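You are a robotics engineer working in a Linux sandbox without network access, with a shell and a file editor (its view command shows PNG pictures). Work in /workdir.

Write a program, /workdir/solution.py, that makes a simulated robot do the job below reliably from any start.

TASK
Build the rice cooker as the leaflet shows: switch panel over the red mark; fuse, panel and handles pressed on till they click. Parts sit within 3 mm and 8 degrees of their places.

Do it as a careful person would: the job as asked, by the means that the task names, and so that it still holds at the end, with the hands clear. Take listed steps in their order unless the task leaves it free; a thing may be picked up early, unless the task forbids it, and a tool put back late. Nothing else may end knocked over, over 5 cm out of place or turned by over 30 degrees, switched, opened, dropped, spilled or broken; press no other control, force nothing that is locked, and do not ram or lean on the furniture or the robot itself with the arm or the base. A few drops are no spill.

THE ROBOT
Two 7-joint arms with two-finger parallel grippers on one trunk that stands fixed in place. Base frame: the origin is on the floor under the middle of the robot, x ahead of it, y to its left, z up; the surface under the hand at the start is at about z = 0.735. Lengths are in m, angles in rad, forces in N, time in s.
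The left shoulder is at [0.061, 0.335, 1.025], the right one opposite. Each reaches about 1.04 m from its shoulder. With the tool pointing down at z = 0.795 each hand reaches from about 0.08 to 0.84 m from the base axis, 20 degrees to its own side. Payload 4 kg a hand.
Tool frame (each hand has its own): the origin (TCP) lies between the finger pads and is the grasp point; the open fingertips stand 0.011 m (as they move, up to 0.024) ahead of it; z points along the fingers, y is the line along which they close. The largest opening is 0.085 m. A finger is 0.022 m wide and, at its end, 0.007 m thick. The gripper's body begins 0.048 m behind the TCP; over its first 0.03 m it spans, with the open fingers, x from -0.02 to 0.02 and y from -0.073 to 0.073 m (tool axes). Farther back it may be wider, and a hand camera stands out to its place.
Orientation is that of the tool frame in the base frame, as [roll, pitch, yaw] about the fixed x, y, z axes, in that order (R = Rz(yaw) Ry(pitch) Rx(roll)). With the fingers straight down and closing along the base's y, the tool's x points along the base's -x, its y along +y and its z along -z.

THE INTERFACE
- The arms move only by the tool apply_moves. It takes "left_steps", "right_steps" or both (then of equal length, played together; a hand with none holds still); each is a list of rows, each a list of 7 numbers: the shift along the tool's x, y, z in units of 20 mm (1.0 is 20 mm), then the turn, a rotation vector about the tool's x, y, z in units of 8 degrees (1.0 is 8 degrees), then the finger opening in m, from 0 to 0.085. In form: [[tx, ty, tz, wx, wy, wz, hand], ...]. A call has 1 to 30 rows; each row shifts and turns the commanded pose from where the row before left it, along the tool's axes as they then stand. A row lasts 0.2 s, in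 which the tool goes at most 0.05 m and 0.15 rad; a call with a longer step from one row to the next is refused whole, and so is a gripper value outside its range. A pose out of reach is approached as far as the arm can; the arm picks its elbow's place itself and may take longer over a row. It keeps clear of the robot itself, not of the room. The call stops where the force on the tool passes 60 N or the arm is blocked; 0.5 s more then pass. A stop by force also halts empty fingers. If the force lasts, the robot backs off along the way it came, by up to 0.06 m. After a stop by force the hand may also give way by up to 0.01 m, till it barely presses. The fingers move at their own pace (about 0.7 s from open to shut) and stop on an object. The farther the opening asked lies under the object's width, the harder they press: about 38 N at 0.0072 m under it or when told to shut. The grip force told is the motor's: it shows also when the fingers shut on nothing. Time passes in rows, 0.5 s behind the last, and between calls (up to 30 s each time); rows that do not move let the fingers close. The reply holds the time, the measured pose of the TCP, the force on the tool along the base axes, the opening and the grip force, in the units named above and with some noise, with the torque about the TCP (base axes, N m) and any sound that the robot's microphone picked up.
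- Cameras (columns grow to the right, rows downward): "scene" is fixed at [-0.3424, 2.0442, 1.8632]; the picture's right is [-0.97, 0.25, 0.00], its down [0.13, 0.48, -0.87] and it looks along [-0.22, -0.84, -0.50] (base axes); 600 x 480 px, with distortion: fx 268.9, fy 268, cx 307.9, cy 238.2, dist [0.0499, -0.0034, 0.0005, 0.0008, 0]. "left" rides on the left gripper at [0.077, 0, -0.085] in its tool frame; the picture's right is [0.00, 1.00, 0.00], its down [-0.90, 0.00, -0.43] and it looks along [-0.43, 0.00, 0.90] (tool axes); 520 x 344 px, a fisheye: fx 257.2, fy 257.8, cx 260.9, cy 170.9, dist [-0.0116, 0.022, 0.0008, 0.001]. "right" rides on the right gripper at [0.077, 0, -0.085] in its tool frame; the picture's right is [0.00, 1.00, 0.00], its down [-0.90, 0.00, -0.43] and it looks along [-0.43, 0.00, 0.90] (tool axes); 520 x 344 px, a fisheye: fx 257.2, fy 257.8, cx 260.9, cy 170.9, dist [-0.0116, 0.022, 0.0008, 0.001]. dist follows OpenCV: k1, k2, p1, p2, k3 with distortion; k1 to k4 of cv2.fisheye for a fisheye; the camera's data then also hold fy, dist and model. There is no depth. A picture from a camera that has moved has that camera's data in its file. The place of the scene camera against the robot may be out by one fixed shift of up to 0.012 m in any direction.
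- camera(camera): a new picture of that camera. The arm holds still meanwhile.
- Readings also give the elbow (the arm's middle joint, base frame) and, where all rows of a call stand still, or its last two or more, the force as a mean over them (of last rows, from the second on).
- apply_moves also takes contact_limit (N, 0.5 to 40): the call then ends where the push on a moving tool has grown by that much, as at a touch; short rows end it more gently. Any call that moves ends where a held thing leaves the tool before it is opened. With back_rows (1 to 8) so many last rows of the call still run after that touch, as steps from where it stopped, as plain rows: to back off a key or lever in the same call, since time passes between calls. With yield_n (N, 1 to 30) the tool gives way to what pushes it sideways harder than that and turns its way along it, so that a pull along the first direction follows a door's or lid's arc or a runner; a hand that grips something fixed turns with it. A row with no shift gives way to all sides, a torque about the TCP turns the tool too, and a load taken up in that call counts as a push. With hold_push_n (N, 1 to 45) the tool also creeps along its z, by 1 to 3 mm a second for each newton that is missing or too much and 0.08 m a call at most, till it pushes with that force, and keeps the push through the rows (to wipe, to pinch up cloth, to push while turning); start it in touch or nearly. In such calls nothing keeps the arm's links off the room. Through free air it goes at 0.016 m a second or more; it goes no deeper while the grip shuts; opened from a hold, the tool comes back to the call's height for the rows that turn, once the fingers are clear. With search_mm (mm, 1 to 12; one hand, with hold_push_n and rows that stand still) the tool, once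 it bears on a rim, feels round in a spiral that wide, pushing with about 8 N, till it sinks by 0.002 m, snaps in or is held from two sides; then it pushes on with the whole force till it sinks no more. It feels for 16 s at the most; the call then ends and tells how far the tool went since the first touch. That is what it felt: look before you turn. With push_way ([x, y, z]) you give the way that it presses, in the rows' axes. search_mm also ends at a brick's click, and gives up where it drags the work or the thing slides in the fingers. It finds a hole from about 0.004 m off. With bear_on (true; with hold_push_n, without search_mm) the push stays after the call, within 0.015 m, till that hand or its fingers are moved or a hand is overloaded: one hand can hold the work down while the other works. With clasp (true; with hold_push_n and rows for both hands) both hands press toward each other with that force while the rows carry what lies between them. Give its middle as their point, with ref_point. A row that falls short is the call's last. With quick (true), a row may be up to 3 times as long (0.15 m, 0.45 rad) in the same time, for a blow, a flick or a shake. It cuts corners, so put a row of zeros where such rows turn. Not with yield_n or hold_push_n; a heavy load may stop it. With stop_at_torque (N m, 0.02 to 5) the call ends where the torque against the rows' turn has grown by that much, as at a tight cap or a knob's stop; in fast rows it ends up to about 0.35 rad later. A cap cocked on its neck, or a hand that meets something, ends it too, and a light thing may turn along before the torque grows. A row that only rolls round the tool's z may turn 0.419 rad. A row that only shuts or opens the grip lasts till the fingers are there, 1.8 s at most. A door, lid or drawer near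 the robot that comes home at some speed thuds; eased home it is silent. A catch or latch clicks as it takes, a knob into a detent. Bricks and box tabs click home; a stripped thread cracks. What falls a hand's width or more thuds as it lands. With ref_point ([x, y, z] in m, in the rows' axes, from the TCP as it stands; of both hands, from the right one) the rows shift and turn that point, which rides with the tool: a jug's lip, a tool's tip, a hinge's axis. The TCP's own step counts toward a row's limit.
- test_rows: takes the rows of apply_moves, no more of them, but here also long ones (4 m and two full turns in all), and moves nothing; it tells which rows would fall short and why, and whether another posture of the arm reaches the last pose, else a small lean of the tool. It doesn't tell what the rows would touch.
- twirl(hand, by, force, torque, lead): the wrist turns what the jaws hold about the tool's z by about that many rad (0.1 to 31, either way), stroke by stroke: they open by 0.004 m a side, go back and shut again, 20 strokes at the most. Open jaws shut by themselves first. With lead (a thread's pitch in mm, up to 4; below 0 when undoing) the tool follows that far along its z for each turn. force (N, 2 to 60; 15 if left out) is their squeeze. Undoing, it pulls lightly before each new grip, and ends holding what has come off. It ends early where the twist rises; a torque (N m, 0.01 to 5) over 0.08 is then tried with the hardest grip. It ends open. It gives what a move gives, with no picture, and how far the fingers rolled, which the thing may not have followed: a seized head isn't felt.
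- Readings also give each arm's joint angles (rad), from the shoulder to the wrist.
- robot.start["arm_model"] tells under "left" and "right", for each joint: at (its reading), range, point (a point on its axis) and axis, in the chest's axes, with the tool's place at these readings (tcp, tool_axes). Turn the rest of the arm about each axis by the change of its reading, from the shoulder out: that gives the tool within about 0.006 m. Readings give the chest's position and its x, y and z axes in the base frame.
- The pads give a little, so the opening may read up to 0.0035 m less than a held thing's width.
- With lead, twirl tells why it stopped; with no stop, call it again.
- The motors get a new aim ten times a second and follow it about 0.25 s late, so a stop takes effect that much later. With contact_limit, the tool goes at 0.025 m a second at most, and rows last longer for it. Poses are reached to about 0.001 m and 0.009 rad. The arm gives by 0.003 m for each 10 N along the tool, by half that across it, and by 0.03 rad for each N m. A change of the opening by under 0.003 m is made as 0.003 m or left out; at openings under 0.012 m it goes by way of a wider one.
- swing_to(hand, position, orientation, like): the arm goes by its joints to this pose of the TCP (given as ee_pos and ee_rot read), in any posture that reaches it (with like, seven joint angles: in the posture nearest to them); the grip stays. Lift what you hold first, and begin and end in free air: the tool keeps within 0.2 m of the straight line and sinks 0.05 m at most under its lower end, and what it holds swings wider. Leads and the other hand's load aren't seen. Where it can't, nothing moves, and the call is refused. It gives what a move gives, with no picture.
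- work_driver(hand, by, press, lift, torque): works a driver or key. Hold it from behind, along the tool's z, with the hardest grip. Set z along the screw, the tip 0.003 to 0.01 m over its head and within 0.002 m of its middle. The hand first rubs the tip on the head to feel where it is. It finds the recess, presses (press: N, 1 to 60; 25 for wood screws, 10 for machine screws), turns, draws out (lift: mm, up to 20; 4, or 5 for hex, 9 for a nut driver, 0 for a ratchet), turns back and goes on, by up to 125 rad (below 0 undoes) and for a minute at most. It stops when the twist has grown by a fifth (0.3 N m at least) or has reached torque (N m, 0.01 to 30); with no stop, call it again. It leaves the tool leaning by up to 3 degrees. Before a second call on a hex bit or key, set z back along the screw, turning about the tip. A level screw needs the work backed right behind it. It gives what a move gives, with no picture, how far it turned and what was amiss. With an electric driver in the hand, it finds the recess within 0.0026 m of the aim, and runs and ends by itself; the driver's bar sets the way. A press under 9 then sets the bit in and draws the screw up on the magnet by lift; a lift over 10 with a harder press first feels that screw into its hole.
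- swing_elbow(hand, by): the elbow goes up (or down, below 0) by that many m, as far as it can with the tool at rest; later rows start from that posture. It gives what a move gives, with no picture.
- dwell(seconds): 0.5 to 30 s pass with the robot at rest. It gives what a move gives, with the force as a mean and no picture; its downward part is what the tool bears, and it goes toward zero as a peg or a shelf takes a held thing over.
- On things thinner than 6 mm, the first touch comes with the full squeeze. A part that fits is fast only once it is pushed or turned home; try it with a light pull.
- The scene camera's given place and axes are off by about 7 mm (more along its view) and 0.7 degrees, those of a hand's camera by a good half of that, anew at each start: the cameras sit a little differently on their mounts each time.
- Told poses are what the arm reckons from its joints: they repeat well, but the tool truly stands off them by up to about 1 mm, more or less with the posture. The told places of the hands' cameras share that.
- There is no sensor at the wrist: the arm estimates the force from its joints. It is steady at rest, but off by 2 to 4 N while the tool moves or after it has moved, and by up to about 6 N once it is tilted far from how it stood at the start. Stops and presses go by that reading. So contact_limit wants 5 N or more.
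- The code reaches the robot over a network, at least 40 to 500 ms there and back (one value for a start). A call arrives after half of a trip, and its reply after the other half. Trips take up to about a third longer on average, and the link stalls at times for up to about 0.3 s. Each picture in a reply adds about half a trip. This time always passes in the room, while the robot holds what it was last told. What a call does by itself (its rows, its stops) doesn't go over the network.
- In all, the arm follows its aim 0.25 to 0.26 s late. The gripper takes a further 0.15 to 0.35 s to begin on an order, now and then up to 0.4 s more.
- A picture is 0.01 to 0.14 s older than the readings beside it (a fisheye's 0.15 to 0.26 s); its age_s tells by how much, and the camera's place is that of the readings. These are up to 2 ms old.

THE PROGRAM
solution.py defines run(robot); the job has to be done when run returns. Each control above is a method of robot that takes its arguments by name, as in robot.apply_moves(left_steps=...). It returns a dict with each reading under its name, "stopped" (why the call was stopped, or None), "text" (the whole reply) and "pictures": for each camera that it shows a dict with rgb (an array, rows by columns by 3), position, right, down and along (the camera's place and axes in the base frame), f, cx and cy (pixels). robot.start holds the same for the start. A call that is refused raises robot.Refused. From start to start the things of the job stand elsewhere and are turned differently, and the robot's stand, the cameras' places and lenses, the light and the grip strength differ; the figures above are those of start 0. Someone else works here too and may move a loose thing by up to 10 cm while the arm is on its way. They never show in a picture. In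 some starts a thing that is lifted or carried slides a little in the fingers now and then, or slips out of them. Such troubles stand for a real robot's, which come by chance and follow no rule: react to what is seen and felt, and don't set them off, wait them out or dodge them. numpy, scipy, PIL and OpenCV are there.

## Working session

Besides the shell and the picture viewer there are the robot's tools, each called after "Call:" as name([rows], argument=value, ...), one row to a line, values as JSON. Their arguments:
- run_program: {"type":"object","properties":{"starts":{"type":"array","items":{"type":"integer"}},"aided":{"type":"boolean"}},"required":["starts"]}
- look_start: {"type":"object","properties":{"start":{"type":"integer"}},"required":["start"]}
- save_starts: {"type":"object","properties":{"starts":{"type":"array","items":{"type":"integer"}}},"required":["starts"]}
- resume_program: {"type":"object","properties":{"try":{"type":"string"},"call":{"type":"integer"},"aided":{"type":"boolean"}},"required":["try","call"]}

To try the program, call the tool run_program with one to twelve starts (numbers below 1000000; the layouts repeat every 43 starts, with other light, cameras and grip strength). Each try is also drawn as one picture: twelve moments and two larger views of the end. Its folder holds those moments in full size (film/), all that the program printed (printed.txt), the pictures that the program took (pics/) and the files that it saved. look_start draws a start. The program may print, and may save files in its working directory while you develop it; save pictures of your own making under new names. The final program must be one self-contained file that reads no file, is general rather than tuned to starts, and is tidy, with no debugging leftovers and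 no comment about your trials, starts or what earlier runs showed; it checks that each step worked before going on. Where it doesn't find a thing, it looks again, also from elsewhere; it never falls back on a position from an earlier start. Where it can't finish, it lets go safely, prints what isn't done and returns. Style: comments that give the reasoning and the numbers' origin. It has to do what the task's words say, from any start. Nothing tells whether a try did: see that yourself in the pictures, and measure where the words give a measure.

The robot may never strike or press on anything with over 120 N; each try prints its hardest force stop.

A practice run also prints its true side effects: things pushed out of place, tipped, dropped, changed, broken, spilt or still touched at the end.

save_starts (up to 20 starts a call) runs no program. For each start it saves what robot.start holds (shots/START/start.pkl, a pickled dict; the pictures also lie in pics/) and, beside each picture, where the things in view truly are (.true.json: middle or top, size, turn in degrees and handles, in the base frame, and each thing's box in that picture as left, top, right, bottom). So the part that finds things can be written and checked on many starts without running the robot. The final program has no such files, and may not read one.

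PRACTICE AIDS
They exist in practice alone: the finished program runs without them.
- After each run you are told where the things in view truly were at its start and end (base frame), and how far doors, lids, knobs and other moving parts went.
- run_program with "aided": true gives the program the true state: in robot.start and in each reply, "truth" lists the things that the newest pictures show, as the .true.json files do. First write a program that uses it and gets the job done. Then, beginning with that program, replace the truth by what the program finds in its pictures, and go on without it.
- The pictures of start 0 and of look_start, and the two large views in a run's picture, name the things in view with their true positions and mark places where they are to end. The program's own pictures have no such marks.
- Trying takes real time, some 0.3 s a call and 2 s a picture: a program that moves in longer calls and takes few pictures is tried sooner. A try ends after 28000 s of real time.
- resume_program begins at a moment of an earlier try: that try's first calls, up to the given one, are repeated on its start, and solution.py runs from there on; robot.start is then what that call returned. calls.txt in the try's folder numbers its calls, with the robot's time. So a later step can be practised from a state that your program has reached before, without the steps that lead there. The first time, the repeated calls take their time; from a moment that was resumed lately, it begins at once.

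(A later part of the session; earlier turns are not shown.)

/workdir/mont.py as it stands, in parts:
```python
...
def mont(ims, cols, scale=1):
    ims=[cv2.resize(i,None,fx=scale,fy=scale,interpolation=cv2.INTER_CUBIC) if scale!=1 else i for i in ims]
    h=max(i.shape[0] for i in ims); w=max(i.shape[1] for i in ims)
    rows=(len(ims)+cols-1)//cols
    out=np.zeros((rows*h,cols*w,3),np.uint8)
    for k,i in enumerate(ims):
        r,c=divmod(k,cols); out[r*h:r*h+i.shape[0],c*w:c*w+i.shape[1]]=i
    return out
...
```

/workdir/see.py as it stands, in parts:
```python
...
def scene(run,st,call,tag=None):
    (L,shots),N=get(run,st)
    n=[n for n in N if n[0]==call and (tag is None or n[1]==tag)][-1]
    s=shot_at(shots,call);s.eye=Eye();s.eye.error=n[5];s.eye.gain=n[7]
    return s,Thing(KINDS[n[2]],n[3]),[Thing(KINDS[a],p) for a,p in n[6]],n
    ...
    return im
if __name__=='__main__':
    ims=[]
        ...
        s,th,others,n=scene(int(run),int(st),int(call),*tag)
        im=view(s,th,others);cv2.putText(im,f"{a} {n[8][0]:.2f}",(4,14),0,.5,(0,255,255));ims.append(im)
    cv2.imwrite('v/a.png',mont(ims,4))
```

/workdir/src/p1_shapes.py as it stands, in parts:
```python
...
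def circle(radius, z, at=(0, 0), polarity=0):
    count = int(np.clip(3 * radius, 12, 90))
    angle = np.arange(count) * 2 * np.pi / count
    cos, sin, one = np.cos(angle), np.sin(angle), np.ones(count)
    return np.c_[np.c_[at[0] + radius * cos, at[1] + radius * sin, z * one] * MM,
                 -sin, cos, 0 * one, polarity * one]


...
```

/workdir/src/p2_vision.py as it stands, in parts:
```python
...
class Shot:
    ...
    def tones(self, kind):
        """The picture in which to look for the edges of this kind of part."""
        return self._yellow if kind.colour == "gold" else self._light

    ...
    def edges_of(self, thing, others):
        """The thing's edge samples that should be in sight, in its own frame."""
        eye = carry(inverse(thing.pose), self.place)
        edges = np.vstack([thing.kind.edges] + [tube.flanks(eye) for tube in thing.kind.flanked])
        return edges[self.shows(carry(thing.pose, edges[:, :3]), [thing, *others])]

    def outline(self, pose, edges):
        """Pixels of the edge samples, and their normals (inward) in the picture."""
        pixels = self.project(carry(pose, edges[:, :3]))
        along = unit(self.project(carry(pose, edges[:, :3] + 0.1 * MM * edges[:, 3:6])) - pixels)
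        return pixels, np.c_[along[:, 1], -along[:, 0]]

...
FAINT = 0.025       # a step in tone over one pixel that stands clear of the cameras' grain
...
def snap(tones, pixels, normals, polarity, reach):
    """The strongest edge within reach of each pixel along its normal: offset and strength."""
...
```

```bash
cd /workdir; python f.py 19:2 19:7 19:11 19:13 19:15 | cut -c1-170
```

```text
===== 019_start2
[71] t=145 ceramic post SEAT right w15 [405.  74. 746.] h30 l0 -> [ 619. -126.  743.] h34 l0
  [79] loose post 0.08/53 d[ 14.9 -15.4   0. ] r[0. 0. 0.] | t-e [-69.8 -47.3   0. ] tilt 0
the ceramic post is not where it was; looking again
  found ceramic post 0.90 [351.  11. 746.] [0. 0. 1.]
[157] t=296 thermal fuse SEAT right w12 [360.  -5. 743.] h151 l0 -> [ 661. -125.  743.] h94 l0
  lower 5.5 True
  slide 0
  lower 5.6 True
  slide 0
  lower 6.3 True
  slide 0
  lower 5.9 True
  slide 0
[280] t=516 pot sensor SEAT right w25 [ 374. -185.  743.] h15 l7 -> [637. -89. 768.] h19 l7
  faces False z agree 1.0 y agree -1.0
  faces False z agree 1.0 y agree -1.0
[352] t=634 side handle SEAT right w46 [ 752. -247.  743.] h49 l0 -> [ 642. -185.  821.] h94 l0
  [365] load handle 0.42/86 d[-0.  -0.1  0. ] r[-0.  -0.   0.1] | t-e [1.9 1.1 0.1] tilt 0
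  [370] load handle 0.47/86 d[ 0.  -0.4 -0. ] r[-0.   0.   0.3] | t-e [0.8 0.6 0.2] tilt 0
[451] t=812 switch panel SEAT right w46 [360.  -4. 763.] h-30 l7 -> [544. -97. 759.] h4 l7
  [469] host shell 0.72/90 d[2.5 0.5 0. ] r[ 0.   0.  -0.2] | t-e [-0.8 -0.4  0. ] tilt 0
  lower 11.2 True
  slide 0
  lower 12.4 True
  slide 0
  lower 13.6 True
  slide 0
[519] t=940 lid SEAT right w30 [ 468. -403.  756.] h30 l0 -> [639. -89. 856.] h34 l0
The rice cooker is built.
===== 019_start7
[108] t=212 thermal fuse down right w26 [ 760. -129.  741.] h137 l45 -> [360.  10. 735.] h150 l45
  [120] load fuse 0.50/56 d[ 0.  -0.3 -0. ] r[ 0. -0.  0.] | t-e [-0.5  0.2 -0.2] tilt 90
  [125] load fuse 0.41/54 d[ 0.  -0.5  0. ] r[ 0.  0. -0.] | t-e [-0.9  0.9 -0.1] tilt 0
[132] t=253 thermal fuse SEAT right w12 [359.  11. 743.] h-124 l0 -> [ 637. -143.  743.] h-89 l0
  lower 5.3 True
  slide 1
  lower 5.2 True
[163] t=310 switch arm SEAT right w9 [488. -99. 739.] h-97 l0 -> [ 615. -105.  743.] h-180 l0
  [180] load arm 0.43/68 d[ 0.  -0.3  0. ] r[0. 0. 0.] | t-e [-0.5  0.1  2.3] tilt 0
[186] t=348 sensor spring SEAT right w16 [ 662. -219.  741.] h-165 l0 -> [ 614. -105.  751.] h-164 l0
  [199] load spring 0.34/47 d[-0.  -0.1  0. ] r[-0. -0.  0.] | t-e [-0.3 -0.5  0.6] tilt 0
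  [204] load spring 0.32/47 d[-0.  -0.2 -0. ] r[0. 0. 0.] | t-e [-0.5 -0.4 -0.2] tilt 0
[211] t=385 heating plate SEAT right w52 [501. 207. 744.] h-174 l0 -> [ 615. -105.  755.] h166 l0
  [229] load plate 0.82/124 d[0.8 0.5 3. ] r[-0.7  2.5 -2.6] | t-e [ 0.3 -0.4 -1.7] tilt 2
[292] t=520 side handle SEAT right w46 [415. -93. 743.] h1 l0 -> [ 615. -199.  821.] h-89 l0
  [305] load handle 0.47/86 d[-0.  -0.4  0. ] r[-0.  -0.  -0.1] | t-e [ 0.5  0.4 -0.5] tilt 0
  [310] load handle 0.50/86 d[-0.  -0.3  0. ] r[-0.   0.   0.4] | t-e [ 0.5  0.2 -0.5] tilt 0
[318] t=575 side handle SEAT right w46 [483.  47. 743.] h-54 l0 -> [612.  -8. 821.] h-89 l0
  [331] load handle 0.34/86 d[-0.   0.4  0. ] r[-0.   0.  -0.2] | t-e [0.5 0.3 0.2] tilt 0
  [336] load handle 0.37/86 d[-0.   0.5  0. ] r[ 0.  -0.  -0.1] | t-e [0.8 0.  1.2] tilt 2
  lower 8.4 True
  [341] load handle 0.43/86 d[ 0.   0.5 -0. ] r[-0.   0.  -0.1] | t-e [0.4 0.  0.9] tilt 2
  slide 2
  lower 8.6 True
  [346] load handle 0.41/80 d[-0.   0.6  0. ] r[-0.   0.  -0.1] | t-e [ 0.2 -0.5  1.2] tilt 2
  slide 2
[353] t=640 switch panel down right w46 [ 766. -234.  743.] h-2 l7 -> [404. -25. 743.] h-32 l7
  [371] load panel 0.41/80 d[-0.  -0.1 -0. ] r[ 0.  -0.  -0.1] | t-e [ 0.8 -0.2  0.3] tilt 90
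[402] t=718 switch panel SEAT right w46 [380.  -9. 763.] h-29 l7 -> [ 522. -107.  759.] h1 l7
  [414] load panel 0.46/96 d[ 0.  -0.2 -0. ] r[ 0.  -0.  -0.1] | t-e [ 1.2 -0.2 -0.1] tilt 0
  [419] load panel 0.21/96 d[-0. -0.  0.] r[ 0.  -0.   0.1] | t-e [ 1.9 -0.2  9.1] tilt 1
  [419] host shell 0.48/89 d[1.3 1.9 0. ] r[ 0.   0.  -0.1] | t-e [-0.6  0.4  0. ] tilt 0
  lower 11.2 True
  [424] load panel 0.20/96 d[ 0.  -0.1  0. ] r[0. 0. 0.] | t-e [ 2.4 -0.6  8.5] tilt 1
  [424] host shell 0.48/98 d[0.4 0.2 0. ] r[0.  0.  0.3] | t-e [0.  0.3 0. ] tilt 0
  slide 9
  lower 11.3 True
[460] t=837 lid SEAT right w30 [ 344. -298.  756.] h45 l14 -> [ 617. -105.  856.] h91 l14
  [480] host shell 0.97/30 d[-0.2  2.9  0. ] r[0.  0.  0.4] | t-e [-1.3 -1.2  0. ] tilt 0
  [488] seat lid 0.91/142 d[ 2.3 -1.6  0. ] r[0. 0. 0.] | t-e [0.5 0.1 0. ] tilt 0
  [494] seat lid 0.90/108 d[3.1 0.  0. ] r[0. 0. 0.] | t-e [ 1.  -0.5  0. ] tilt 0
[494] t=894 lid SEAT right w30 [ 618. -105.  877.] h91 l0 -> [ 615. -106.  856.] h91 l0
  [521] seat lid 0.94/145 d[ 1.4 -2.2  0. ] r[0. 0. 0.] | t-e [0.3 0.  0. ] tilt 0
  [527] seat lid 0.91/108 d[2.1 0.1 0. ] r[0. 0. 0.] | t-e [ 0.7 -0.4  0. ] tilt 0
The rice cooker is built.
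===== 019_start11
[48] t=124 ceramic post SEAT left w15 [361.  -5. 746.] h-90 l0 -> [587. -62. 743.] h-96 l0
  [61] load post 0.51/49 d[-0.  -0.4 -0. ] r[-0. -0. -0.] | t-e [-1.5 -1.3 -0. ] tilt 0
  [66] load post 0.50/42 d[ 0.  -0.1 -0. ] r[ 0.  0. -0.] | t-e [-2.3 -1.9  0.4] tilt 0
[131] t=275 thermal fuse down right w26 [361.  -6. 741.] h-42 l50 -> [360.  -5. 735.] h-30 l40
  [143] load fuse 0.50/56 d[ 0.  -0.1  0. ] r[-0.   0.   0.1] | t-e [-0.4  0.5 -1. ] tilt 90
  [146] load fuse 0.48/64 d[0.  0.2 0. ] r[-0.   0.  -0.2] | t-e [-1.3 -0.1 -0.7] tilt 1
  [152] loose fuse 0.85/82 d[0.5 0.9 0. ] r[0.  0.  5.3] | t-e [ 0.5 -0.9  0. ] tilt 0
[153] t=315 thermal fuse SEAT right w12 [360.  -4. 743.] h-115 l0 -> [ 622. -140.  743.] h-96 l0
  [160] loose fuse 1.00/82 d[-0.  -0.5  0. ] r[ 0.  0. -6.] | t-e [ 0.6 -0.4  0. ] tilt 0
[179] t=365 switch arm down left w22 [731.  -3. 739.] h-72 l14 -> [360. 135. 735.] h-162 l14
  [188] loose arm 0.89/9 d[5.8 2.1 0. ] r[ 0.   0.  -5.5] | t-e [-5.1 -2.4  0. ] tilt 0
the switch arm lies too near its neighbour for this grip; looking again
[212] t=425 switch arm down left w22 [731.  -3. 739.] h-72 l14 -> [360. 135. 735.] h-162 l14
  [218] loose arm 0.82/11 d[-1.3 -2.1  0. ] r[0.  0.  2.2] | t-e [-1.2 -0.4  0. ] tilt 0
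  [223] load arm 0.00/0 d[0. 0. 0.] r[-0.  0. -0.] | t-e [-0.4 -2.4  0. ] tilt 0
  [228] load arm 0.46/56 d[0.  0.4 0. ] r[ 0.   0.  -0.1] | t-e [-1.   0.4  1.3] tilt 2
[235] t=468 switch arm SEAT right w9 [361. 137. 739.] h34 l0 -> [ 604. -101.  743.] h-6 l0
    [248] apply_moves stopped in row 8 (right hand): the held thing left the tool; the commanded pose is now the measured one {'open': (0.0851, 0.0)}
the right hand was stopped in row 8 (right hand): the held thing left the tool; the commanded pose is now the measured one; looking again
  found switch arm 0.95 [364. 140. 739.] [0. 0. 1.]
[350] t=706 pot sensor SEAT right w25 [ 743. -222.  743.] h90 l0 -> [ 606. -100.  768.] h85 l0
  faces False z agree 1.0 y agree 1.0
[461] t=913 side handle SEAT right w46 [421.  -5. 743.] h36 l0 -> [615.  -4. 821.] h84 l0
    [477] apply_moves stopped in row 6 (right hand): the held thing left the tool; the commanded pose is now the measured one {'heard': 'thud', 'open': (0.0851, 0.0385)}
the right hand was stopped in row 6 (right hand): the held thing left the tool; the commanded pose is now the measured one; looking again
  found side handle 0.86 [440.  -4. 743.] [0. 0. 1.]
[600] t=1198 inner pot SEAT right w8 [ 680. -346.  780.] h45 l25 -> [607. -98. 780.] h54 l25
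  [612] load pot 0.93/193 d[0.1 3.3 1.7] r[-1.7 -0.1  0. ] | t-e [-0.  -0.9 -0.5] tilt 2
  lower -1.9 False
[626] t=1256 lid SEAT right w30 [ 368. -243.  756.] h30 l7 -> [606. -99. 856.] h39 l7
The rice cooker is built.
===== 019_start13
[132] t=264 thermal fuse down right w16 [788. -10. 741.] h48 l28 -> [402. 112. 741.] h108 l28
    [151] apply_moves stopped in row 5 (right hand): the held thing left the tool; the commanded pose is now the measured one {'open': (0.0853, 0.0087)}
the right hand was stopped in row 5 (right hand): the held thing left the tool; the commanded pose is now the measured one; looking again
  found thermal fuse 0.57 [ 479. -136.  743.] [0. 0. 1.]
  check fuse 0.30/74 (5)
  [177] loose fuse 0.45/71 d[ 1.1 -1.5  0. ] r[0.  0.  1.8] | t-e [-70.6 251.5   5. ] tilt 90
  faces True z agree -0.0 y agree 0.0
[177] t=349 thermal fuse down right w26 [ 481. -137.  743.] h-176 l35 -> [403. 119. 741.] h150 l55
  [184] loose fuse 0.40/81 d[-0.6  0.7  0. ] r[0.  0.  4.4] | t-e [-70.  250.8   5. ] tilt 90
the thermal fuse is not where it was; looking again
[205] t=404 thermal fuse down right w26 [ 479. -138.  743.] h-179 l35 -> [403. 119. 741.] h150 l55
  [213] loose fuse 0.38/81 d[1.9 0.3 0. ] r[-0.   0.   3.9] | t-e [-70.7 251.7   5. ] tilt 90
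the thermal fuse is not where it was; looking again
[234] t=453 thermal fuse down right w26 [ 480. -138.  743.] h-178 l35 -> [403. 119. 741.] h150 l55
  [241] loose fuse 0.42/81 d[1.5 0.8 0. ] r[ 0.  -0.   4.2] | t-e [-71.  251.4   5. ] tilt 90
the fingers did not close on the thermal fuse; looking again
[265] t=518 thermal fuse down right w26 [ 479. -138.  743.] h-179 l35 -> [403. 119. 741.] h150 l55
  [272] loose fuse 0.52/67 d[-10.7  -0.3   0. ] r[-0.  -0.   3.8] | t-e [-58.2 252.4   5. ] tilt 90
the thermal fuse is not where it was; looking again
[293] t=568 thermal fuse down right w26 [ 479. -136.  743.] h-178 l35 -> [403. 119. 741.] h150 l55
  [301] loose fuse 0.41/81 d[ 1.2 -0.8  0. ] r[-0.   0.   4.7] | t-e [-70.7 251.2   5. ] tilt 90
the thermal fuse is not where it was; looking again
[320] t=623 thermal fuse down right w26 [ 479. -138.  743.] h-179 l35 -> [403. 119. 741.] h150 l55
  [327] loose fuse 0.41/81 d[1.7 0.2 0. ] r[0.  0.  3.7] | t-e [-70.6 251.5   5. ] tilt 90
the thermal fuse is not where it was; looking again
Not mounted: thermal fuse, switch arm, sensor spring, heating plate, pot sensor, shell, side handle, side handle, switch panel, inner pot, lid
===== 019_start15
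[22] t=48 ceramic post SEAT right w15 [449.  12. 746.] h90 l0 -> [ 663. -102.  743.] h91 l0
  [39] load post 0.39/38 d[ 0. -0.  0.] r[-0.  0. -0.] | t-e [ 0.8 -0.4 -1.7] tilt 0
  lower 5.5 True
  [44] load post 0.38/39 d[-0. -0. -0.] r[ 0. -0. -0.] | t-e [ 0.6 -0.2 -2.4] tilt 0
  slide 0
[50] t=122 ceramic post SEAT left w15 [559. 183. 746.] h-90 l0 -> [600. -66. 743.] h-89 l0
  [64] load post 0.46/50 d[-0.   0.2 -0. ] r[ 0.  0. -0.] | t-e [-2.6  0.2 -0. ] tilt 0
[76] t=163 ceramic post SEAT left w15 [543. 220. 746.] h-75 l7 -> [ 600. -138.  743.] h-59 l7
  lower 7.9 True
  [98] load post 0.52/46 d[-0.   0.2 -0. ] r[ 0. -0. -0.] | t-e [-2.1 -0.8  0.8] tilt 0
  slide 0
  lower 9.3 True
  slide 0
  lower 10.8 True
  [108] load post 0.52/46 d[ 0.  -0.1 -0. ] r[ 0.  0. -0.] | t-e [-3.  -0.2  0.7] tilt 0
  slide 0
  lower 7.5 True
  [113] load post 0.51/47 d[-0.   0.3  0. ] r[0. 0. 0.] | t-e [-2.2 -0.9  0.1] tilt 0
  slide 0
  lower 9.8 True
  slide 0
  lower 9.3 True
the ceramic post does not go into its seat; looking again
[149] t=292 ceramic post SEAT left w15 [544. 220. 746.] h105 l7 -> [ 601. -138.  743.] h136 l7
  [161] load post 0.44/41 d[-0.  -0.7 -0. ] r[ 0. -0. -0.] | t-e [2.7 1.2 0.6] tilt 0
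  [166] load post 0.35/43 d[-0.  -0.3 -0. ] r[-0.  0. -0.] | t-e [2.  2.2 0.3] tilt 0
[179] t=338 thermal fuse down left w26 [493.  14. 741.] h66 l35 -> [400.  -5. 735.] h60 l55
  [195] load fuse 0.49/69 d[-0.   0.4 -0. ] r[-0.  0. -0.] | t-e [ 1.8 -1.3  1.2] tilt 1
[203] t=378 thermal fuse SEAT right w12 [399.  -4. 743.] h147 l0 -> [ 643. -139.  743.] h91 l0
  lower 5.1 True
  slide 0
[288] t=525 heating plate SEAT right w52 [443. 198. 744.] h2 l0 -> [ 622. -103.  755.] h-44 l0
  [296] loose plate 0.12/167 d[18.  -6.6  0. ] r[ 0.   0.  19.2] | t-e [ 34.6 -31.4   0.5] tilt 0
the heating plate is not where it was; looking again
   still heating plate [  0.11 719.  ]
  found heating plate 0.93 [496. 161. 744.] [0. 0. 1.]
[423] t=759 side handle SEAT right w46 [499.  64. 743.] h121 l0 -> [622.  -6. 821.] h91 l0
  [436] load handle 0.48/86 d[ 0.  -0.5 -0. ] r[ 0.  -0.   0.1] | t-e [ 1.1 -0.1  0.3] tilt 0
[471] t=836 switch panel down left w46 [360. -23. 743.] h-122 l35 -> [360.  -5. 735.] h-120 l55
  [483] load panel 0.37/68 d[-0. -0.  0.] r[-0.  -0.  -0.1] | t-e [-1.7  1.1 -0.8] tilt 90
  [487] load panel 0.43/68 d[ 0.  -0.2  0. ] r[ 0.   0.  -0.1] | t-e [-2.3  0.6  0.7] tilt 0
  [493] loose panel 0.73/100 d[-0.1 -0.4  0. ] r[0.  0.  7.6] | t-e [ 0.1 -0.6  0. ] tilt 0
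[494] t=872 switch panel SEAT left w46 [360.  -5. 763.] h-112 l7 -> [ 531. -104.  759.] h-179 l7
  [501] loose panel 0.88/96 d[-0.1  0.4  0. ] r[ 0.   0.  -7.8] | t-e [ 0.2 -1.   0. ] tilt 0
  [506] load panel 0.49/89 d[-0.  -0.1 -0. ] r[0.  0.  0.1] | t-e [-1.7  1.7  0.5] tilt 0
  [511] host shell 0.64/163 d[-0.   2.7  0. ] r[ 0.   0.  -0.4] | t-e [ 0.  -2.1  0. ] tilt 0
[519] t=917 inner pot SEAT right w8 [ 692. -384.  780.] h30 l25 -> [ 622. -100.  780.] h30 l25
  [531] load pot 0.80/194 d[0.5 3.1 2. ] r[-2.  -0.1  0. ] | t-e [-0.2 -0.5 -0. ] tilt 2
  lower -1.5 False
[546] t=981 lid SEAT right w30 [ 340. -332.  756.] h-30 l14 -> [ 622. -101.  856.] h-59 l14
  [575] seat lid 0.85/145 d[ 2.2 -1.4  0. ] r[0. 0. 0.] | t-e [ 0.4 -0.8  0. ] tilt 0
The rice cooker is built.
```

```bash
cd /workdir; for s in 2 7 9 11 12 15; do echo == $s; awk '/shell SEAT/{p=1} p' runs/019_start$s/dev.txt | grep -e 'seat shell' -e 'load shell' -e 'host base' -e 'pot' -e ' lid' | grep -v -e still -e check| head -18 | cut -c1-130; done
```

```text
== 2
  [340] load shell 0.80/288 d[-0.2 -0.4  2.2] r[0.5 0.1 0.7] | t-e [ 1.   0.2 -0.5] tilt 1
  [345] load shell 0.84/288 d[ 0.  -0.2  0.1] r[ 0.1  0.1 -0. ] | t-e [ 0.9  0.7 -1.1] tilt 0
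  [345] host base 0.86/261 d[-1.7 -1.3  0. ] r[0.  0.  0.1] | t-e [-0.   0.9  0. ] tilt 0
  [352] host base 0.90/333 d[0.2 0.1 0. ] r[ 0.   0.  -0.1] | t-e [-0.2  0.8  0. ] tilt 0
  [352] seat shell 0.82/334 d[ 0.5 -0.8  0. ] r[ 0.   0.  -0.4] | t-e [0.9 1.  0. ] tilt 0
[491] t=880 inner pot SEAT right w8 [ 716. -382.  780.] h30 l25 -> [639. -89. 780.] h34 l25
  [499] loose pot 0.90/256 d[-1.  -1.1  0. ] r[0. 0. 0.] | t-e [ 0.1 -1.   0.3] tilt 0
  [504] load pot 0.77/194 d[0.7 0.6 0.3] r[-0.3  0.1 -0. ] | t-e [ 0.9 -0.1  0.6] tilt 1
  [509] load pot 0.84/195 d[-0.1  0.4  0.5] r[-0.4 -0.1  0. ] | t-e [ 1.  -0.   0.6] tilt 3
  [518] seat pot 0.85/225 d[ 1.1 -1.2  0. ] r[0. 0. 0.] | t-e [ 0.1 -0.7 -0.7] tilt 0
[519] t=940 lid SEAT right w30 [ 468. -403.  756.] h30 l0 -> [639. -89. 856.] h34 l0
  [530] loose lid 0.94/130 d[-1.3 -0.9  0. ] r[0. 0. 0.] | t-e [-1.4  0.4  0. ] tilt 0
  [535] load lid 0.81/111 d[ 0.7 -0.1  0.7] r[-0.2  0.3  0. ] | t-e [ 0.8  0.3 -0.1] tilt 0
  [539] load lid 0.77/111 d[-0.1 -0.   0.2] r[-0.   0.1  0. ] | t-e [ 0.1  0.4 -0.3] tilt 1
  [547] seat lid 0.87/145 d[1.  0.2 0. ] r[0. 0. 0.] | t-e [-0.2 -0.1  0. ] tilt 0
== 7
  [280] load shell 0.83/287 d[-0.3 -0.   1.7] r[ 0.4 -0.   0.4] | t-e [ 1.   1.1 -0.7] tilt 1
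  [285] load shell 0.81/288 d[-0.  -0.1  0.3] r[0.  0.1 0. ] | t-e [ 0.9  0.8 -0.9] tilt 0
  [285] host base 0.87/277 d[-1.1 -0.2  0. ] r[0.  0.  0.2] | t-e [ 0.9 -0.7  0. ] tilt 0
  [292] host base 0.82/346 d[ 0.1 -0.1  0. ] r[ 0.   0.  -0.2] | t-e [ 0.9 -0.6  0. ] tilt 0
  [292] seat shell 0.76/332 d[-0.5 -0.3  0. ] r[0. 0. 0.] | t-e [0.8 0.9 0. ] tilt 0
[432] t=774 inner pot SEAT right w8 [ 691. -365.  780.] h30 l25 -> [ 615. -103.  780.] h31 l25
  [440] loose pot 0.83/250 d[0.1 0.3 0. ] r[0. 0. 0.] | t-e [ 1.1 -0.6  0.3] tilt 0
  [445] load pot 0.74/197 d[0.1 0.9 1.3] r[-0.5 -0.   0. ] | t-e [ 0.3 -0.1 -0.6] tilt 0
  [450] load pot 0.85/198 d[-0.1  0.3  0.5] r[-0.3 -0.   0. ] | t-e [ 0.3 -0.1 -1. ] tilt 3
  [459] seat pot 0.88/225 d[ 1.1 -1.1  0. ] r[0. 0. 0.] | t-e [ 0.2 -0.9 -0.7] tilt 0
[460] t=837 lid SEAT right w30 [ 344. -298.  756.] h45 l14 -> [ 617. -105.  856.] h91 l14
  [471] loose lid 0.96/117 d[-1.   0.4  0. ] r[0. 0. 0.] | t-e [-0.2 -0.2  0. ] tilt 0
  [476] load lid 0.89/106 d[ 0.4 -0.4  0.6] r[ 0.  -1.3  0. ] | t-e [ 0.2 -0.3 -0.9] tilt 0
  [480] load lid 0.92/106 d[0.  0.  0.1] r[-0.1 -0.  -0. ] | t-e [-0.1 -0.1 -0.5] tilt 1
  [488] seat lid 0.91/142 d[ 2.3 -1.6  0. ] r[0. 0. 0.] | t-e [0.5 0.1 0. ] tilt 0
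  [494] seat lid 0.90/108 d[3.1 0.  0. ] r[0. 0. 0.] | t-e [ 1.  -0.5  0. ] tilt 0
[494] t=894 lid SEAT right w30 [ 618. -105.  877.] h91 l0 -> [ 615. -106.  856.] h91 l0
  [505] loose lid 0.87/130 d[ 0.9 -0.9  0. ] r[0. 0. 0.] | t-e [0.  0.3 0. ] tilt 0
== 9
  [345] load shell 0.88/296 d[-0.8 -1.   3.1] r[ 0.5 -0.2 -0.6] | t-e [ 0.   0.7 -2.2] tilt 1
  [350] load shell 0.88/296 d[ 0.  -0.1  0.2] r[ 0.1  0.  -0. ] | t-e [-0.4  0.8 -2.8] tilt 0
  [350] host base 0.86/268 d[-2.6  1.2  0. ] r[0.  0.  0.1] | t-e [ 1.1 -2.1  0. ] tilt 0
  [357] host base 0.83/342 d[0.3 0.1 0. ] r[ 0.   0.  -0.2] | t-e [ 0.8 -2.2  0. ] tilt 0
  [357] seat shell 0.59/333 d[ 0.1 -0.3  0. ] r[0.  0.  0.4] | t-e [ 1.2 -0.7  0. ] tilt 0
  [369] load shell 0.82/306 d[ 0.1 -0.1  1.9] r[-0.3  0.1 -0.7] | t-e [ 0.6  0.2 -1.6] tilt 1
  [373] load shell 0.83/304 d[-0.1  0.1  0.2] r[-0.1  0.  -0. ] | t-e [ 0.8  0.5 -1.7] tilt 0
  [373] host base 0.90/269 d[ 1.6 -1.5  0. ] r[ 0.  0. -0.] | t-e [-0.8 -0.7  0. ] tilt 0
  [380] host base 0.87/321 d[-0.1  0.5  0. ] r[ 0.   0.  -0.1] | t-e [-0.8 -1.1  0. ] tilt 0
  [380] seat shell 0.69/331 d[ 0.3 -0.8  0. ] r[ 0.   0.  -0.4] | t-e [-0.6 -1.4  0. ] tilt 0
[546] t=895 inner pot SEAT right w8 [ 674. -395.  780.] h45 l25 -> [616. -99. 780.] h46 l25
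  [553] loose pot 0.92/253 d[-0.7 -0.4  0. ] r[0. 0. 0.] | t-e [ 0.9 -0.   0.3] tilt 0
  [558] load pot 0.79/191 d[-0.1  1.7  1.7] r[-1.3  0.  -0. ] | t-e [ 0.7 -0.4 -0.1] tilt 2
  [563] load pot 0.77/191 d[-0.2  0.4  0.4] r[-0.4 -0.1  0. ] | t-e [ 0.6 -0.3 -0. ] tilt 3
  [572] seat pot 0.85/224 d[ 1.6 -2.   0. ] r[0. 0. 0.] | t-e [ 0.1 -0.3 -0.7] tilt 0
  [581] loose pot 0.86/112 d[ 0.4 -0.2  0. ] r[0. 0. 0.] | t-e [-0.3 -0.1 -0.7] tilt 0
  [595] loose pot 0.90/109 d[-0.8  1.4  0. ] r[0. 0. 0.] | t-e [ 0.5 -0.6 -0.7] tilt 0
  [608] loose pot 0.88/112 d[-0.4  0.1  0. ] r[0. 0. 0.] | t-e [-0.1 -0.6 -0.7] tilt 0
== 11
  [401] load shell 0.89/310 d[-1.1 -0.5  1.8] r[ 0.3  0.1 -0.2] | t-e [-0.6 -2.  -0.8] tilt 1
  [406] load shell 0.86/309 d[-0.  -0.2  0.1] r[ 0.2  0.1 -0.1] | t-e [-0.8 -1.8 -1.1] tilt 0
  [406] host base 0.88/277 d[1.2 0.2 0. ] r[0.  0.  0.3] | t-e [-2.  -0.7  0. ] tilt 0
  [413] host base 0.83/343 d[ 0.3 -0.1  0. ] r[ 0.  0. -0.] | t-e [-2.3 -0.6  0. ] tilt 0
  [413] seat shell 0.90/329 d[0.6 0.4 0. ] r[ 0.   0.  -0.2] | t-e [-1.4  0.1  0. ] tilt 0
[600] t=1198 inner pot SEAT right w8 [ 680. -346.  780.] h45 l25 -> [607. -98. 780.] h54 l25
  [607] loose pot 0.94/251 d[-0.1 -0.3  0. ] r[0. 0. 0.] | t-e [ 1.3 -1.4  0.3] tilt 0
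  [612] load pot 0.93/193 d[0.1 3.3 1.7] r[-1.7 -0.1  0. ] | t-e [-0.  -0.9 -0.5] tilt 2
  [617] load pot 0.84/194 d[-0.   0.4  0.3] r[-0.3  0.1 -0. ] | t-e [ 0.6 -1.  -0.5] tilt 3
  [625] seat pot 0.86/212 d[-1.4  0.8  0. ] r[0. 0. 0.] | t-e [ 1.6 -0.7 -0.7] tilt 0
[626] t=1256 lid SEAT right w30 [ 368. -243.  756.] h30 l7 -> [606. -99. 856.] h39 l7
  [637] loose lid 0.79/129 d[-1.4 -0.5  0. ] r[0. 0. 0.] | t-e [-0.3 -0.8  0. ] tilt 0
  [642] load lid 0.87/107 d[ 0.1 -0.2  1.2] r[-0.2  0.4 -0. ] | t-e [ 0.8 -0.1 -1.7] tilt 0
  [646] load lid 0.82/107 d[-0.  -0.   0.1] r[-0.1  0.1 -0. ] | t-e [ 1.  -0.5 -2.1] tilt 1
  [653] seat lid 0.74/143 d[-0.7 -1.2  0. ] r[0. 0. 0.] | t-e [ 0.8 -0.3  0. ] tilt 0
== 12
  [324] load shell 0.91/305 d[ 0.9 -0.2  1.9] r[0.1 0.1 0.1] | t-e [ 1.3  0.1 -0.9] tilt 0
  [329] load shell 0.92/306 d[ 0.  -0.2  0.2] r[ 0.2  0.  -0. ] | t-e [ 0.7 -0.5 -1.2] tilt 0
  [329] host base 0.86/280 d[-0. -1.  0.] r[0.  0.  0.2] | t-e [-0.3  1.6  0. ] tilt 0
  [336] host base 0.82/346 d[-0.2  0.1  0. ] r[ 0.   0.  -0.2] | t-e [-0.1  1.5  0. ] tilt 0
  [336] seat shell 0.92/333 d[-0.9 -1.5  0. ] r[ 0.  0. -0.] | t-e [0.9 0.5 0. ] tilt 0
[471] t=848 inner pot SEAT right w8 [ 765. -409.  780.] h45 l25 -> [ 594. -159.  780.] h46 l25
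  [478] loose pot 0.94/251 d[-0.3 -0.6  0. ] r[0. 0. 0.] | t-e [ 0.2 -0.5  0.3] tilt 0
  [483] load pot 0.87/196 d[ 0.6 -0.2  0.1] r[ 0.1  0.  -0. ] | t-e [ 0.5 -0.8  0.9] tilt 0
  [488] load pot 0.88/197 d[-0.2  0.4  0.4] r[-0.3 -0.   0. ] | t-e [ 0.6 -0.8  0.3] tilt 3
  [497] seat pot 0.94/222 d[ 1.2 -2.   0. ] r[0. 0. 0.] | t-e [ 0.4 -0.3 -0.7] tilt 0
  [506] loose pot 0.92/110 d[0.4 0.2 0. ] r[0. 0. 0.] | t-e [-0.  -0.5 -0.7] tilt 0
  [520] loose pot 0.92/108 d[-1.2  1.   0. ] r[0. 0. 0.] | t-e [ 0.2 -0.5 -0.7] tilt 0
  [533] loose pot 0.93/107 d[-0.1  0.1  0. ] r[0. 0. 0.] | t-e [ 0.3 -0.6 -0.7] tilt 0
  [546] loose pot 0.92/109 d[ 0.3 -0.1  0. ] r[0. 0. 0.] | t-e [-0.  -0.6 -0.7] tilt 0
  [559] loose pot 0.88/108 d[-0.1  0.3  0. ] r[0. 0. 0.] | t-e [ 0.1 -0.8 -0.7] tilt 0
  [572] loose pot 0.87/108 d[ 0.1 -0.2  0. ] r[0. 0. 0.] | t-e [-0.  -0.6 -0.7] tilt 0
  [585] loose pot 0.91/106 d[-0.1  0.1  0. ] r[0. 0. 0.] | t-e [ 0.1 -0.7 -0.7] tilt 0
the inner pot cannot be brought into position; looking again
== 15
  [386] load shell 0.88/242 d[-0.1  0.1  2.2] r[ 0.6  0.1 -0.3] | t-e [ 0.6  1.1 -0.5] tilt 1
  [391] load shell 0.90/242 d[ 0.  -0.1  0.3] r[ 0.2  0.  -0. ] | t-e [ 0.5  1.  -1.5] tilt 0
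  [391] host base 0.91/295 d[-0.6  1.4  0. ] r[ 0.  0. -0.] | t-e [-0.8 -2.4  0. ] tilt 0
  [398] host base 0.82/345 d[ 0.1 -0.1  0. ] r[ 0.   0.  -0.1] | t-e [-0.8 -2.2  0. ] tilt 0
  [398] seat shell 0.86/260 d[ 0.2 -0.   0. ] r[ 0.   0.  -0.2] | t-e [ 0.5 -1.1  0. ] tilt 0
[519] t=917 inner pot SEAT right w8 [ 692. -384.  780.] h30 l25 -> [ 622. -100.  780.] h30 l25
  [526] loose pot 0.90/250 d[ 0.  -0.5  0. ] r[0. 0. 0.] | t-e [ 0.8 -0.7  0.3] tilt 0
  [531] load pot 0.80/194 d[0.5 3.1 2. ] r[-2.  -0.1  0. ] | t-e [-0.2 -0.5 -0. ] tilt 2
  [537] load pot 0.88/192 d[0.2 0.9 0.9] r[-0.7  0.2 -0. ] | t-e [-0.2 -0.5 -0. ] tilt 4
  [545] seat pot 0.87/217 d[ 1.3 -0.7  0. ] r[0. 0. 0.] | t-e [ 0.3 -1.3 -0.7] tilt 0
[546] t=981 lid SEAT right w30 [ 340. -332.  756.] h-30 l14 -> [ 622. -101.  856.] h-59 l14
  [558] loose lid 0.92/116 d[-0.9 -0.4  0. ] r[0. 0. 0.] | t-e [-0.6  0.   0. ] tilt 0
  [563] load lid 0.95/105 d[-0.4 -0.3  0.9] r[-0.   0.3  0. ] | t-e [ 1.4 -0.3 -1.1] tilt 0
  [567] load lid 0.94/105 d[-0.  -0.1  0. ] r[-0.2  0.1 -0. ] | t-e [ 0.2 -0.6 -0.4] tilt 0
  [575] seat lid 0.85/145 d[ 2.2 -1.4  0. ] r[0. 0. 0.] | t-e [ 0.4 -0.8  0. ] tilt 0
  [581] seat lid 0.94/108 d[ 1.4 -1.3  0. ] r[0. 0. 0.] | t-e [-0.7 -2.1  0. ] tilt 0
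```

```bash
cd /workdir; show(){ awk -v a=$2 -v b=$3 '{ if (match($0,/\[[0-9]+\]/)) c=substr($0,RSTART+1,RLENGTH-2)+0; if (c>=a && c<=b) print }' runs/$1/dev.txt | grep -v -e '  check  (' -e still -e '    mark'| cut -c1-140; }; declare -f show > show.sh; show 019_start15 76 123; show 019_start15 149 178;  show 019_start2 157 195; show 019_start2 451 490
```

```text
  [76] host base 0.90/283 d[-0.   0.2  0. ] r[0.  0.  0.1] | t-e [ 0.  -1.6  0. ] tilt 0
  [76] seat post 0.95/63 d[0.3 0.2 0. ] r[0. 0. 0.] | t-e [ 0.2 -1.9  0. ] tilt 0
[76] t=163 ceramic post SEAT left w15 [543. 220. 746.] h-75 l7 -> [ 600. -138.  743.] h-59 l7
  [83] loose post 1.00/63 d[0.  1.3 0. ] r[0. 0. 0.] | t-e [ 0.2 -1.6  0. ] tilt 0
  [88] load post 0.60/47 d[ 0.  -0.1 -0. ] r[-0.  0. -0.] | t-e [-2.8  0.4  0.5] tilt 0
  [93] load post 0.56/48 d[-0.   0.4 -0. ] r[ 0. -0.  0.] | t-e [-2.6 -0.6  0.9] tilt 0
  [93] host base 0.81/362 d[ 0.2 -0.2  0. ] r[0.  0.  0.4] | t-e [-0.2 -1.4  0. ] tilt 0
  lower 7.9 True
  [98] load post 0.52/46 d[-0.   0.2 -0. ] r[ 0. -0. -0.] | t-e [-2.1 -0.8  0.8] tilt 0
  [98] host base 0.84/365 d[ 0.2 -0.1  0. ] r[ 0.   0.  -0.1] | t-e [-0.4 -1.3  0. ] tilt 0
  slide 0
  lower 9.3 True
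  [103] load post 0.59/46 d[0.  0.1 0. ] r[-0.  0. -0.] | t-e [-2.7  0.   0.8] tilt 0
  [103] host base 0.83/366 d[-0.1 -0.1  0. ] r[ 0.  0. -0.] | t-e [-0.3 -1.2  0. ] tilt 0
  slide 0
  lower 10.8 True
  [108] load post 0.52/46 d[ 0.  -0.1 -0. ] r[ 0.  0. -0.] | t-e [-3.  -0.2  0.7] tilt 0
  [108] host base 0.85/366 d[-0.   0.1  0. ] r[ 0.  0. -0.] | t-e [-0.3 -1.3  0. ] tilt 0
  slide 0
  lower 7.5 True
  [113] load post 0.51/47 d[-0.   0.3  0. ] r[0. 0. 0.] | t-e [-2.2 -0.9  0.1] tilt 0
  [113] host base 0.86/365 d[ 0.1 -0.   0. ] r[ 0.  0. -0.] | t-e [-0.3 -1.3  0. ] tilt 0
  slide 0
  lower 9.8 True
  [118] load post 0.65/48 d[-0.   0.4 -0. ] r[0. 0. 0.] | t-e [-2.3 -1.   0.7] tilt 1
  [118] host base 0.83/366 d[ 0. -0.  0.] r[0.  0.  0.1] | t-e [-0.4 -1.3  0. ] tilt 0
  slide 0
  lower 9.3 True
the ceramic post does not go into its seat; looking again
[149] t=292 ceramic post SEAT left w15 [544. 220. 746.] h105 l7 -> [ 601. -138.  743.] h136 l7
  [156] loose post 0.84/64 d[-0.3  0.4  0. ] r[0. 0. 0.] | t-e [ 0.2 -1.3  0. ] tilt 0
  [161] load post 0.44/41 d[-0.  -0.7 -0. ] r[ 0. -0. -0.] | t-e [2.7 1.2 0.6] tilt 0
  [166] load post 0.35/43 d[-0.  -0.3 -0. ] r[-0.  0. -0.] | t-e [2.  2.2 0.3] tilt 0
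  [166] host base 0.80/268 d[-0.6  0.1  0. ] r[ 0.   0.  -0.2] | t-e [ 0.2 -1.4  0. ] tilt 0
  lower 1.0 True
  [172] host base 0.84/382 d[0.2 0.1 0. ] r[ 0.   0.  -0.3] | t-e [ 0.  -1.5  0. ] tilt 0
  [172] seat post 0.91/64 d[ 0.8 -0.4  0. ] r[0. 0. 0.] | t-e [-0.2 -0.6  0. ] tilt 0
[157] t=296 thermal fuse SEAT right w12 [360.  -5. 743.] h151 l0 -> [ 661. -125.  743.] h94 l0
  [165] loose fuse 0.86/71 d[1.  1.3 0. ] r[ 0.   0.  -0.1] | t-e [-0.1 -0.3  0. ] tilt 0
  [170] load fuse 0.75/51 d[ 0.  -0.6 -0. ] r[-0.   0.  -0.1] | t-e [ 0.1  0.3 -0.2] tilt 0
  [175] load fuse 0.84/43 d[ 0.  -0.2  0. ] r[-0.  0. -0.] | t-e [ 0.   0.4 -0.4] tilt 0
  [175] host base 0.81/195 d[0.1 0.1 0. ] r[0. 0. 0.] | t-e [-1.9 -0.4  0. ] tilt 0
  lower 5.5 True
  [180] load fuse 0.88/43 d[ 0.  -0.2 -0. ] r[ 0. -0. -0.] | t-e [ 0.8  0.7 -0. ] tilt 0
  [180] host base 0.84/197 d[0.1 0.2 0. ] r[0.  0.  0.1] | t-e [-1.9 -0.6  0. ] tilt 0
  slide 0
  lower 5.6 True
  [185] load fuse 0.84/43 d[-0.  -0.2  0. ] r[-0.  0. -0.] | t-e [ 0.3  0.6 -0. ] tilt 0
  [185] host base 0.82/195 d[ 0.1 -0.   0. ] r[ 0.   0.  -0.1] | t-e [-2.1 -0.6  0. ] tilt 0
  slide 0
  lower 6.3 True
  [190] load fuse 0.84/43 d[ 0.  -0.2  0. ] r[ 0.   0.  -0.1] | t-e [ 0.6  0.1 -0. ] tilt 0
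  [190] host base 0.78/197 d[ 0.1 -0.1  0. ] r[0.  0.  0.1] | t-e [-2.2 -0.4  0. ] tilt 0
  slide 0
  lower 5.9 True
  [195] load fuse 0.84/43 d[ 0.  -0.2 -0. ] r[ 0.  -0.  -0.1] | t-e [0.6 0.8 0.3] tilt 0
  [195] host base 0.84/195 d[0.  0.1 0. ] r[ 0.  0. -0.] | t-e [-2.2 -0.6  0. ] tilt 0
  slide 0
  lower 2.1 True
  push 14 False
  push 18 False
[451] t=812 switch panel SEAT right w46 [360.  -4. 763.] h-30 l7 -> [544. -97. 759.] h4 l7
  [459] loose panel 0.66/96 d[-0.5  0.5  0. ] r[0.  0.  0.1] | t-e [-0.8 -0.6  0. ] tilt 0
  [464] load panel 0.77/96 d[-0.  0.  0.] r[ 0. -0.  0.] | t-e [ 0.7 -1.7  0.1] tilt 0
  [469] load panel 0.71/96 d[ 0. -0.  0.] r[-0. -0. -0.] | t-e [ 0.7  0.1 -0. ] tilt 0
  [469] host shell 0.72/90 d[2.5 0.5 0. ] r[ 0.   0.  -0.2] | t-e [-0.8 -0.4  0. ] tilt 0
  lower 11.2 True
  [474] load panel 0.80/83 d[0. 0. 0.] r[ 0.   0.  -0.1] | t-e [ 0.6 -0.6 -0. ] tilt 0
  [474] host shell 0.59/92 d[ 0.2 -0.2  0. ] r[0.  0.  0.1] | t-e [-1.1 -0.2  0. ] tilt 0
  slide 0
  lower 12.4 True
  [479] load panel 0.66/96 d[ 0. -0.  0.] r[-0.  -0.  -0.1] | t-e [ 1.  -0.4  0.2] tilt 0
  [479] host shell 0.57/90 d[0.2 0.5 0. ] r[0.  0.  0.3] | t-e [-1.3  0.4  0. ] tilt 0
  slide 0
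  lower 13.6 True
  [484] load panel 0.67/93 d[-0.  0.  0.] r[-0. -0.  0.] | t-e [ 0.2 -0.4  0.6] tilt 0
  [484] host shell 0.67/91 d[0.2 0.3 0. ] r[ 0.   0.  -0.1] | t-e [-1.5  0.   0. ] tilt 0
  slide 0
  lower 2.2 True
  push 14 False
    [488] apply_moves  {'heard': 'snap'}
  push 18 True
```

```bash
cd /workdir; python f.py 19:14 | cut -c1-150 | head -70
```

```text
===== 019_start14
[21] t=44 ceramic post SEAT right w15 [ 554. -322.  746.] h90 l0 -> [ 657. -204.  743.] h90 l0
  [34] load post 0.25/44 d[-0.  0. -0.] r[-0. -0. -0.] | t-e [-3.   0.7 -1.1] tilt 0
  [39] load post 0.42/38 d[-0.  -0.1 -0. ] r[-0.  0. -0.] | t-e [-3.5  0.7 -0.8] tilt 0
[47] t=107 ceramic post SEAT right w15 [498. -85. 746.] h90 l0 -> [ 594. -170.  743.] h90 l0
  [59] load post 0.34/41 d[ 0.  -0.4  0. ] r[-0.  0. -0.] | t-e [-3.2  0.6 -0.5] tilt 0
  [64] load post 0.37/41 d[-0.  -0.3 -0. ] r[-0. -0. -0.] | t-e [-2.9  0.6 -0.5] tilt 0
[72] t=143 ceramic post SEAT right w15 [501. -37. 746.] h90 l0 -> [ 594. -243.  743.] h91 l0
  [85] load post 0.36/42 d[ 0.  -0.4  0. ] r[0. 0. 0.] | t-e [-3.   1.5 -0.9] tilt 0
  [90] load post 0.45/42 d[ 0.  -0.3  0. ] r[-0.  0.  0.] | t-e [-2.7  0.4 -0.5] tilt 0
[104] t=186 thermal fuse down right w16 [ 757. -207.  741.] h-173 l7 -> [354. -35. 741.] h127 l7
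  check fuse 0.21/84 (3)
[151] t=258 thermal fuse SEAT right w12 [361. -28. 743.] h120 l0 -> [ 637. -244.  743.] h90 l0
  [164] load fuse 0.44/48 d[-0.  -0.2 -0. ] r[-0.  0. -0.] | t-e [-2.9 -0.4 -1. ] tilt 0
[252] t=426 pot sensor SEAT right w25 [ 657. -334.  743.] h75 l0 -> [ 615. -206.  768.] h76 l0
  [264] load sensor 0.31/84 d[-0.   0.3 -0. ] r[0. 0. 0.] | t-e [-3.5 -1.  -0.7] tilt 0
  [269] load sensor 0.52/84 d[-0.  0.  0.] r[ 0.  0. -0.] | t-e [-3.6 -0.3 -0.5] tilt 0
[282] t=470 shell SEAT right w5 [682.  49. 785.] h-33 l0 -> [ 614. -206.  751.] h-29 l0
the shell is not where it was; looking again
   still shell [   0.08 1147.  ]
  found shell 0.80 [638.  93. 785.] [0. 0. 1.]
[350] t=604 side handle SEAT right w46 [ 383. -396.  743.] h21 l14 -> [ 616. -301.  821.] h91 l14
  [361] load handle 0.44/86 d[-0.   0.5  0. ] r[-0.  -0.  -0.2] | t-e [-2.2  0.  -1.2] tilt 0
  [366] load handle 0.35/71 d[ 0.  -0.6  0. ] r[-0.   0.  -0.1] | t-e [-2.8  0.3 -1.1] tilt 0
  lower 7.1 True
  [371] load handle 0.37/71 d[ 0.  -0.6 -0. ] r[ 0.  -0.  -0.1] | t-e [-2.8  0.3 -1.5] tilt 0
  slide 0
[379] t=656 side handle SEAT right w46 [ 389. -179.  743.] h162 l7 -> [ 614. -111.  821.] h91 l7
  [392] load handle 0.42/85 d[ 0. -0. -0.] r[-0.   0.   0.1] | t-e [-1.7 -0.4 -0.8] tilt 0
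  [397] load handle 0.39/76 d[0.  0.2 0. ] r[-0.   0.  -0.2] | t-e [-3.  -1.  -1.1] tilt 0
  [397] host shell 0.49/112 d[-0.2 -3.   0. ] r[0.  0.  4.1] | t-e [-0.1  3.7  0. ] tilt 0
  lower 10.3 True
  [402] load handle 0.45/76 d[0.  0.2 0. ] r[-0.   0.  -0.3] | t-e [-2.2 -1.  -0.7] tilt 0
  [402] host shell 0.45/100 d[-0.4 -0.1  0. ] r[ 0.   0.  -0.1] | t-e [0.3 4.8 0. ] tilt 0
  slide 0
  lower 10.3 True
  [407] load handle 0.50/76 d[-0.   0.2 -0. ] r[-0.   0.  -0.2] | t-e [-2.9 -1.1 -0.5] tilt 0
  [407] host shell 0.40/102 d[-0.1 -0.   0. ] r[ 0.   0.  -0.1] | t-e [0.4 4.8 0. ] tilt 0
  slide 0
  lower 10.5 True
  [412] load handle 0.49/76 d[ 0.   0.2 -0. ] r[-0.   0.  -0.2] | t-e [-3.  -0.5 -1. ] tilt 0
  [412] host shell 0.43/101 d[-0.3 -0.3  0. ] r[ 0.   0.  -0.2] | t-e [-0.3  5.1  0. ] tilt 0
  slide 0
  lower 10.2 True
  [417] load handle 0.45/76 d[-0.   0.2  0. ] r[-0.   0.  -0.3] | t-e [-2.3 -0.8 -0.9] tilt 0
  [417] host shell 0.48/96 d[-0.1  0.5  0. ] r[0.  0.  5.9] | t-e [-0.3  5.5  0. ] tilt 0
  slide 0
  lower 10.3 True
  [422] load handle 0.50/76 d[ 0.   0.2 -0. ] r[ 0.  -0.  -0.2] | t-e [-3.  -1.2 -1.2] tilt 0
  [422] host shell 0.46/104 d[ 0.3 -0.5  0. ] r[0.  0.  0.6] | t-e [-0.5  6.1  0. ] tilt 0
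  slide 0
  lower 10.3 True
the side handle does not go into its seat; looking again
[452] t=784 side handle SEAT left w46 [ 388. -178.  743.] h162 l7 -> [ 596. -116.  821.] h101 l7
  [469] host shell 0.60/118 d[0.1 4.8 0. ] r[ 0.  0. -0.] | t-e [-0.6  1.3  0. ] tilt 0
  lower 28.8 True
  slide 1
  lower 10.2 True
  slide 1
  lower 10.1 True
  slide 1
  lower 10.1 True
  slide 1
  lower 10.1 True
  slide 1
  lower 10.2 True
the side handle does not go into its seat; looking again
[527] t=910 side handle SEAT left w46 [ 390. -179.  743.] h162 l7 -> [ 598. -111.  821.] h100 l7
  lower 10.2 True
  slide 0
```

```bash
cd /workdir; cat > see2.py <<'E'
from see import *
# whole pictures with edge dots of the fitted thing
def whole(s,th,others,scale=1.5,gamma=.8):
    im=cv2.resize((255*(s.rgb[...,::-1]/255)**gamma).astype(np.uint8),None,fx=scale,fy=scale,interpolation=cv2.INTER_CUBIC)
    e=s.edges_of(th,others)
    if len(e):
        px,nm=s.outline(th.pose,e);off,stg=snap(s.tones(th.kind),px,nm,e[:,6],1.5)
        for p,o,g in zip(px,off,stg):
            col=(0,255,0) if abs(o)<1.1 and g>FAINT else (0,0,255) if g<=FAINT else (255,0,255)
            cv2.circle(im,tuple(np.round(((p+.5)*scale-.5)*16).astype(int)),24,col,-1,cv2.LINE_AA,4)
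    return im
if __name__=='__main__':
    ims=[]
    for a in sys.argv[1:]:
        run,st,call,*tag=a.split(':')
        s,th,others,n=scene(int(run),int(st),int(call),*tag)
        im=whole(s,th,others);cv2.putText(im,f"{a} {n[8][0]:.2f}",(44,14),0,.5,(0,255,255));ims.append(im)
    cv2.imwrite('v/a.png',mont(ims,2))
E
python see2.py 19:14:397:host 19:14:366:host 19:2:469:host 19:2:175:host
```

```text
(no output)
```

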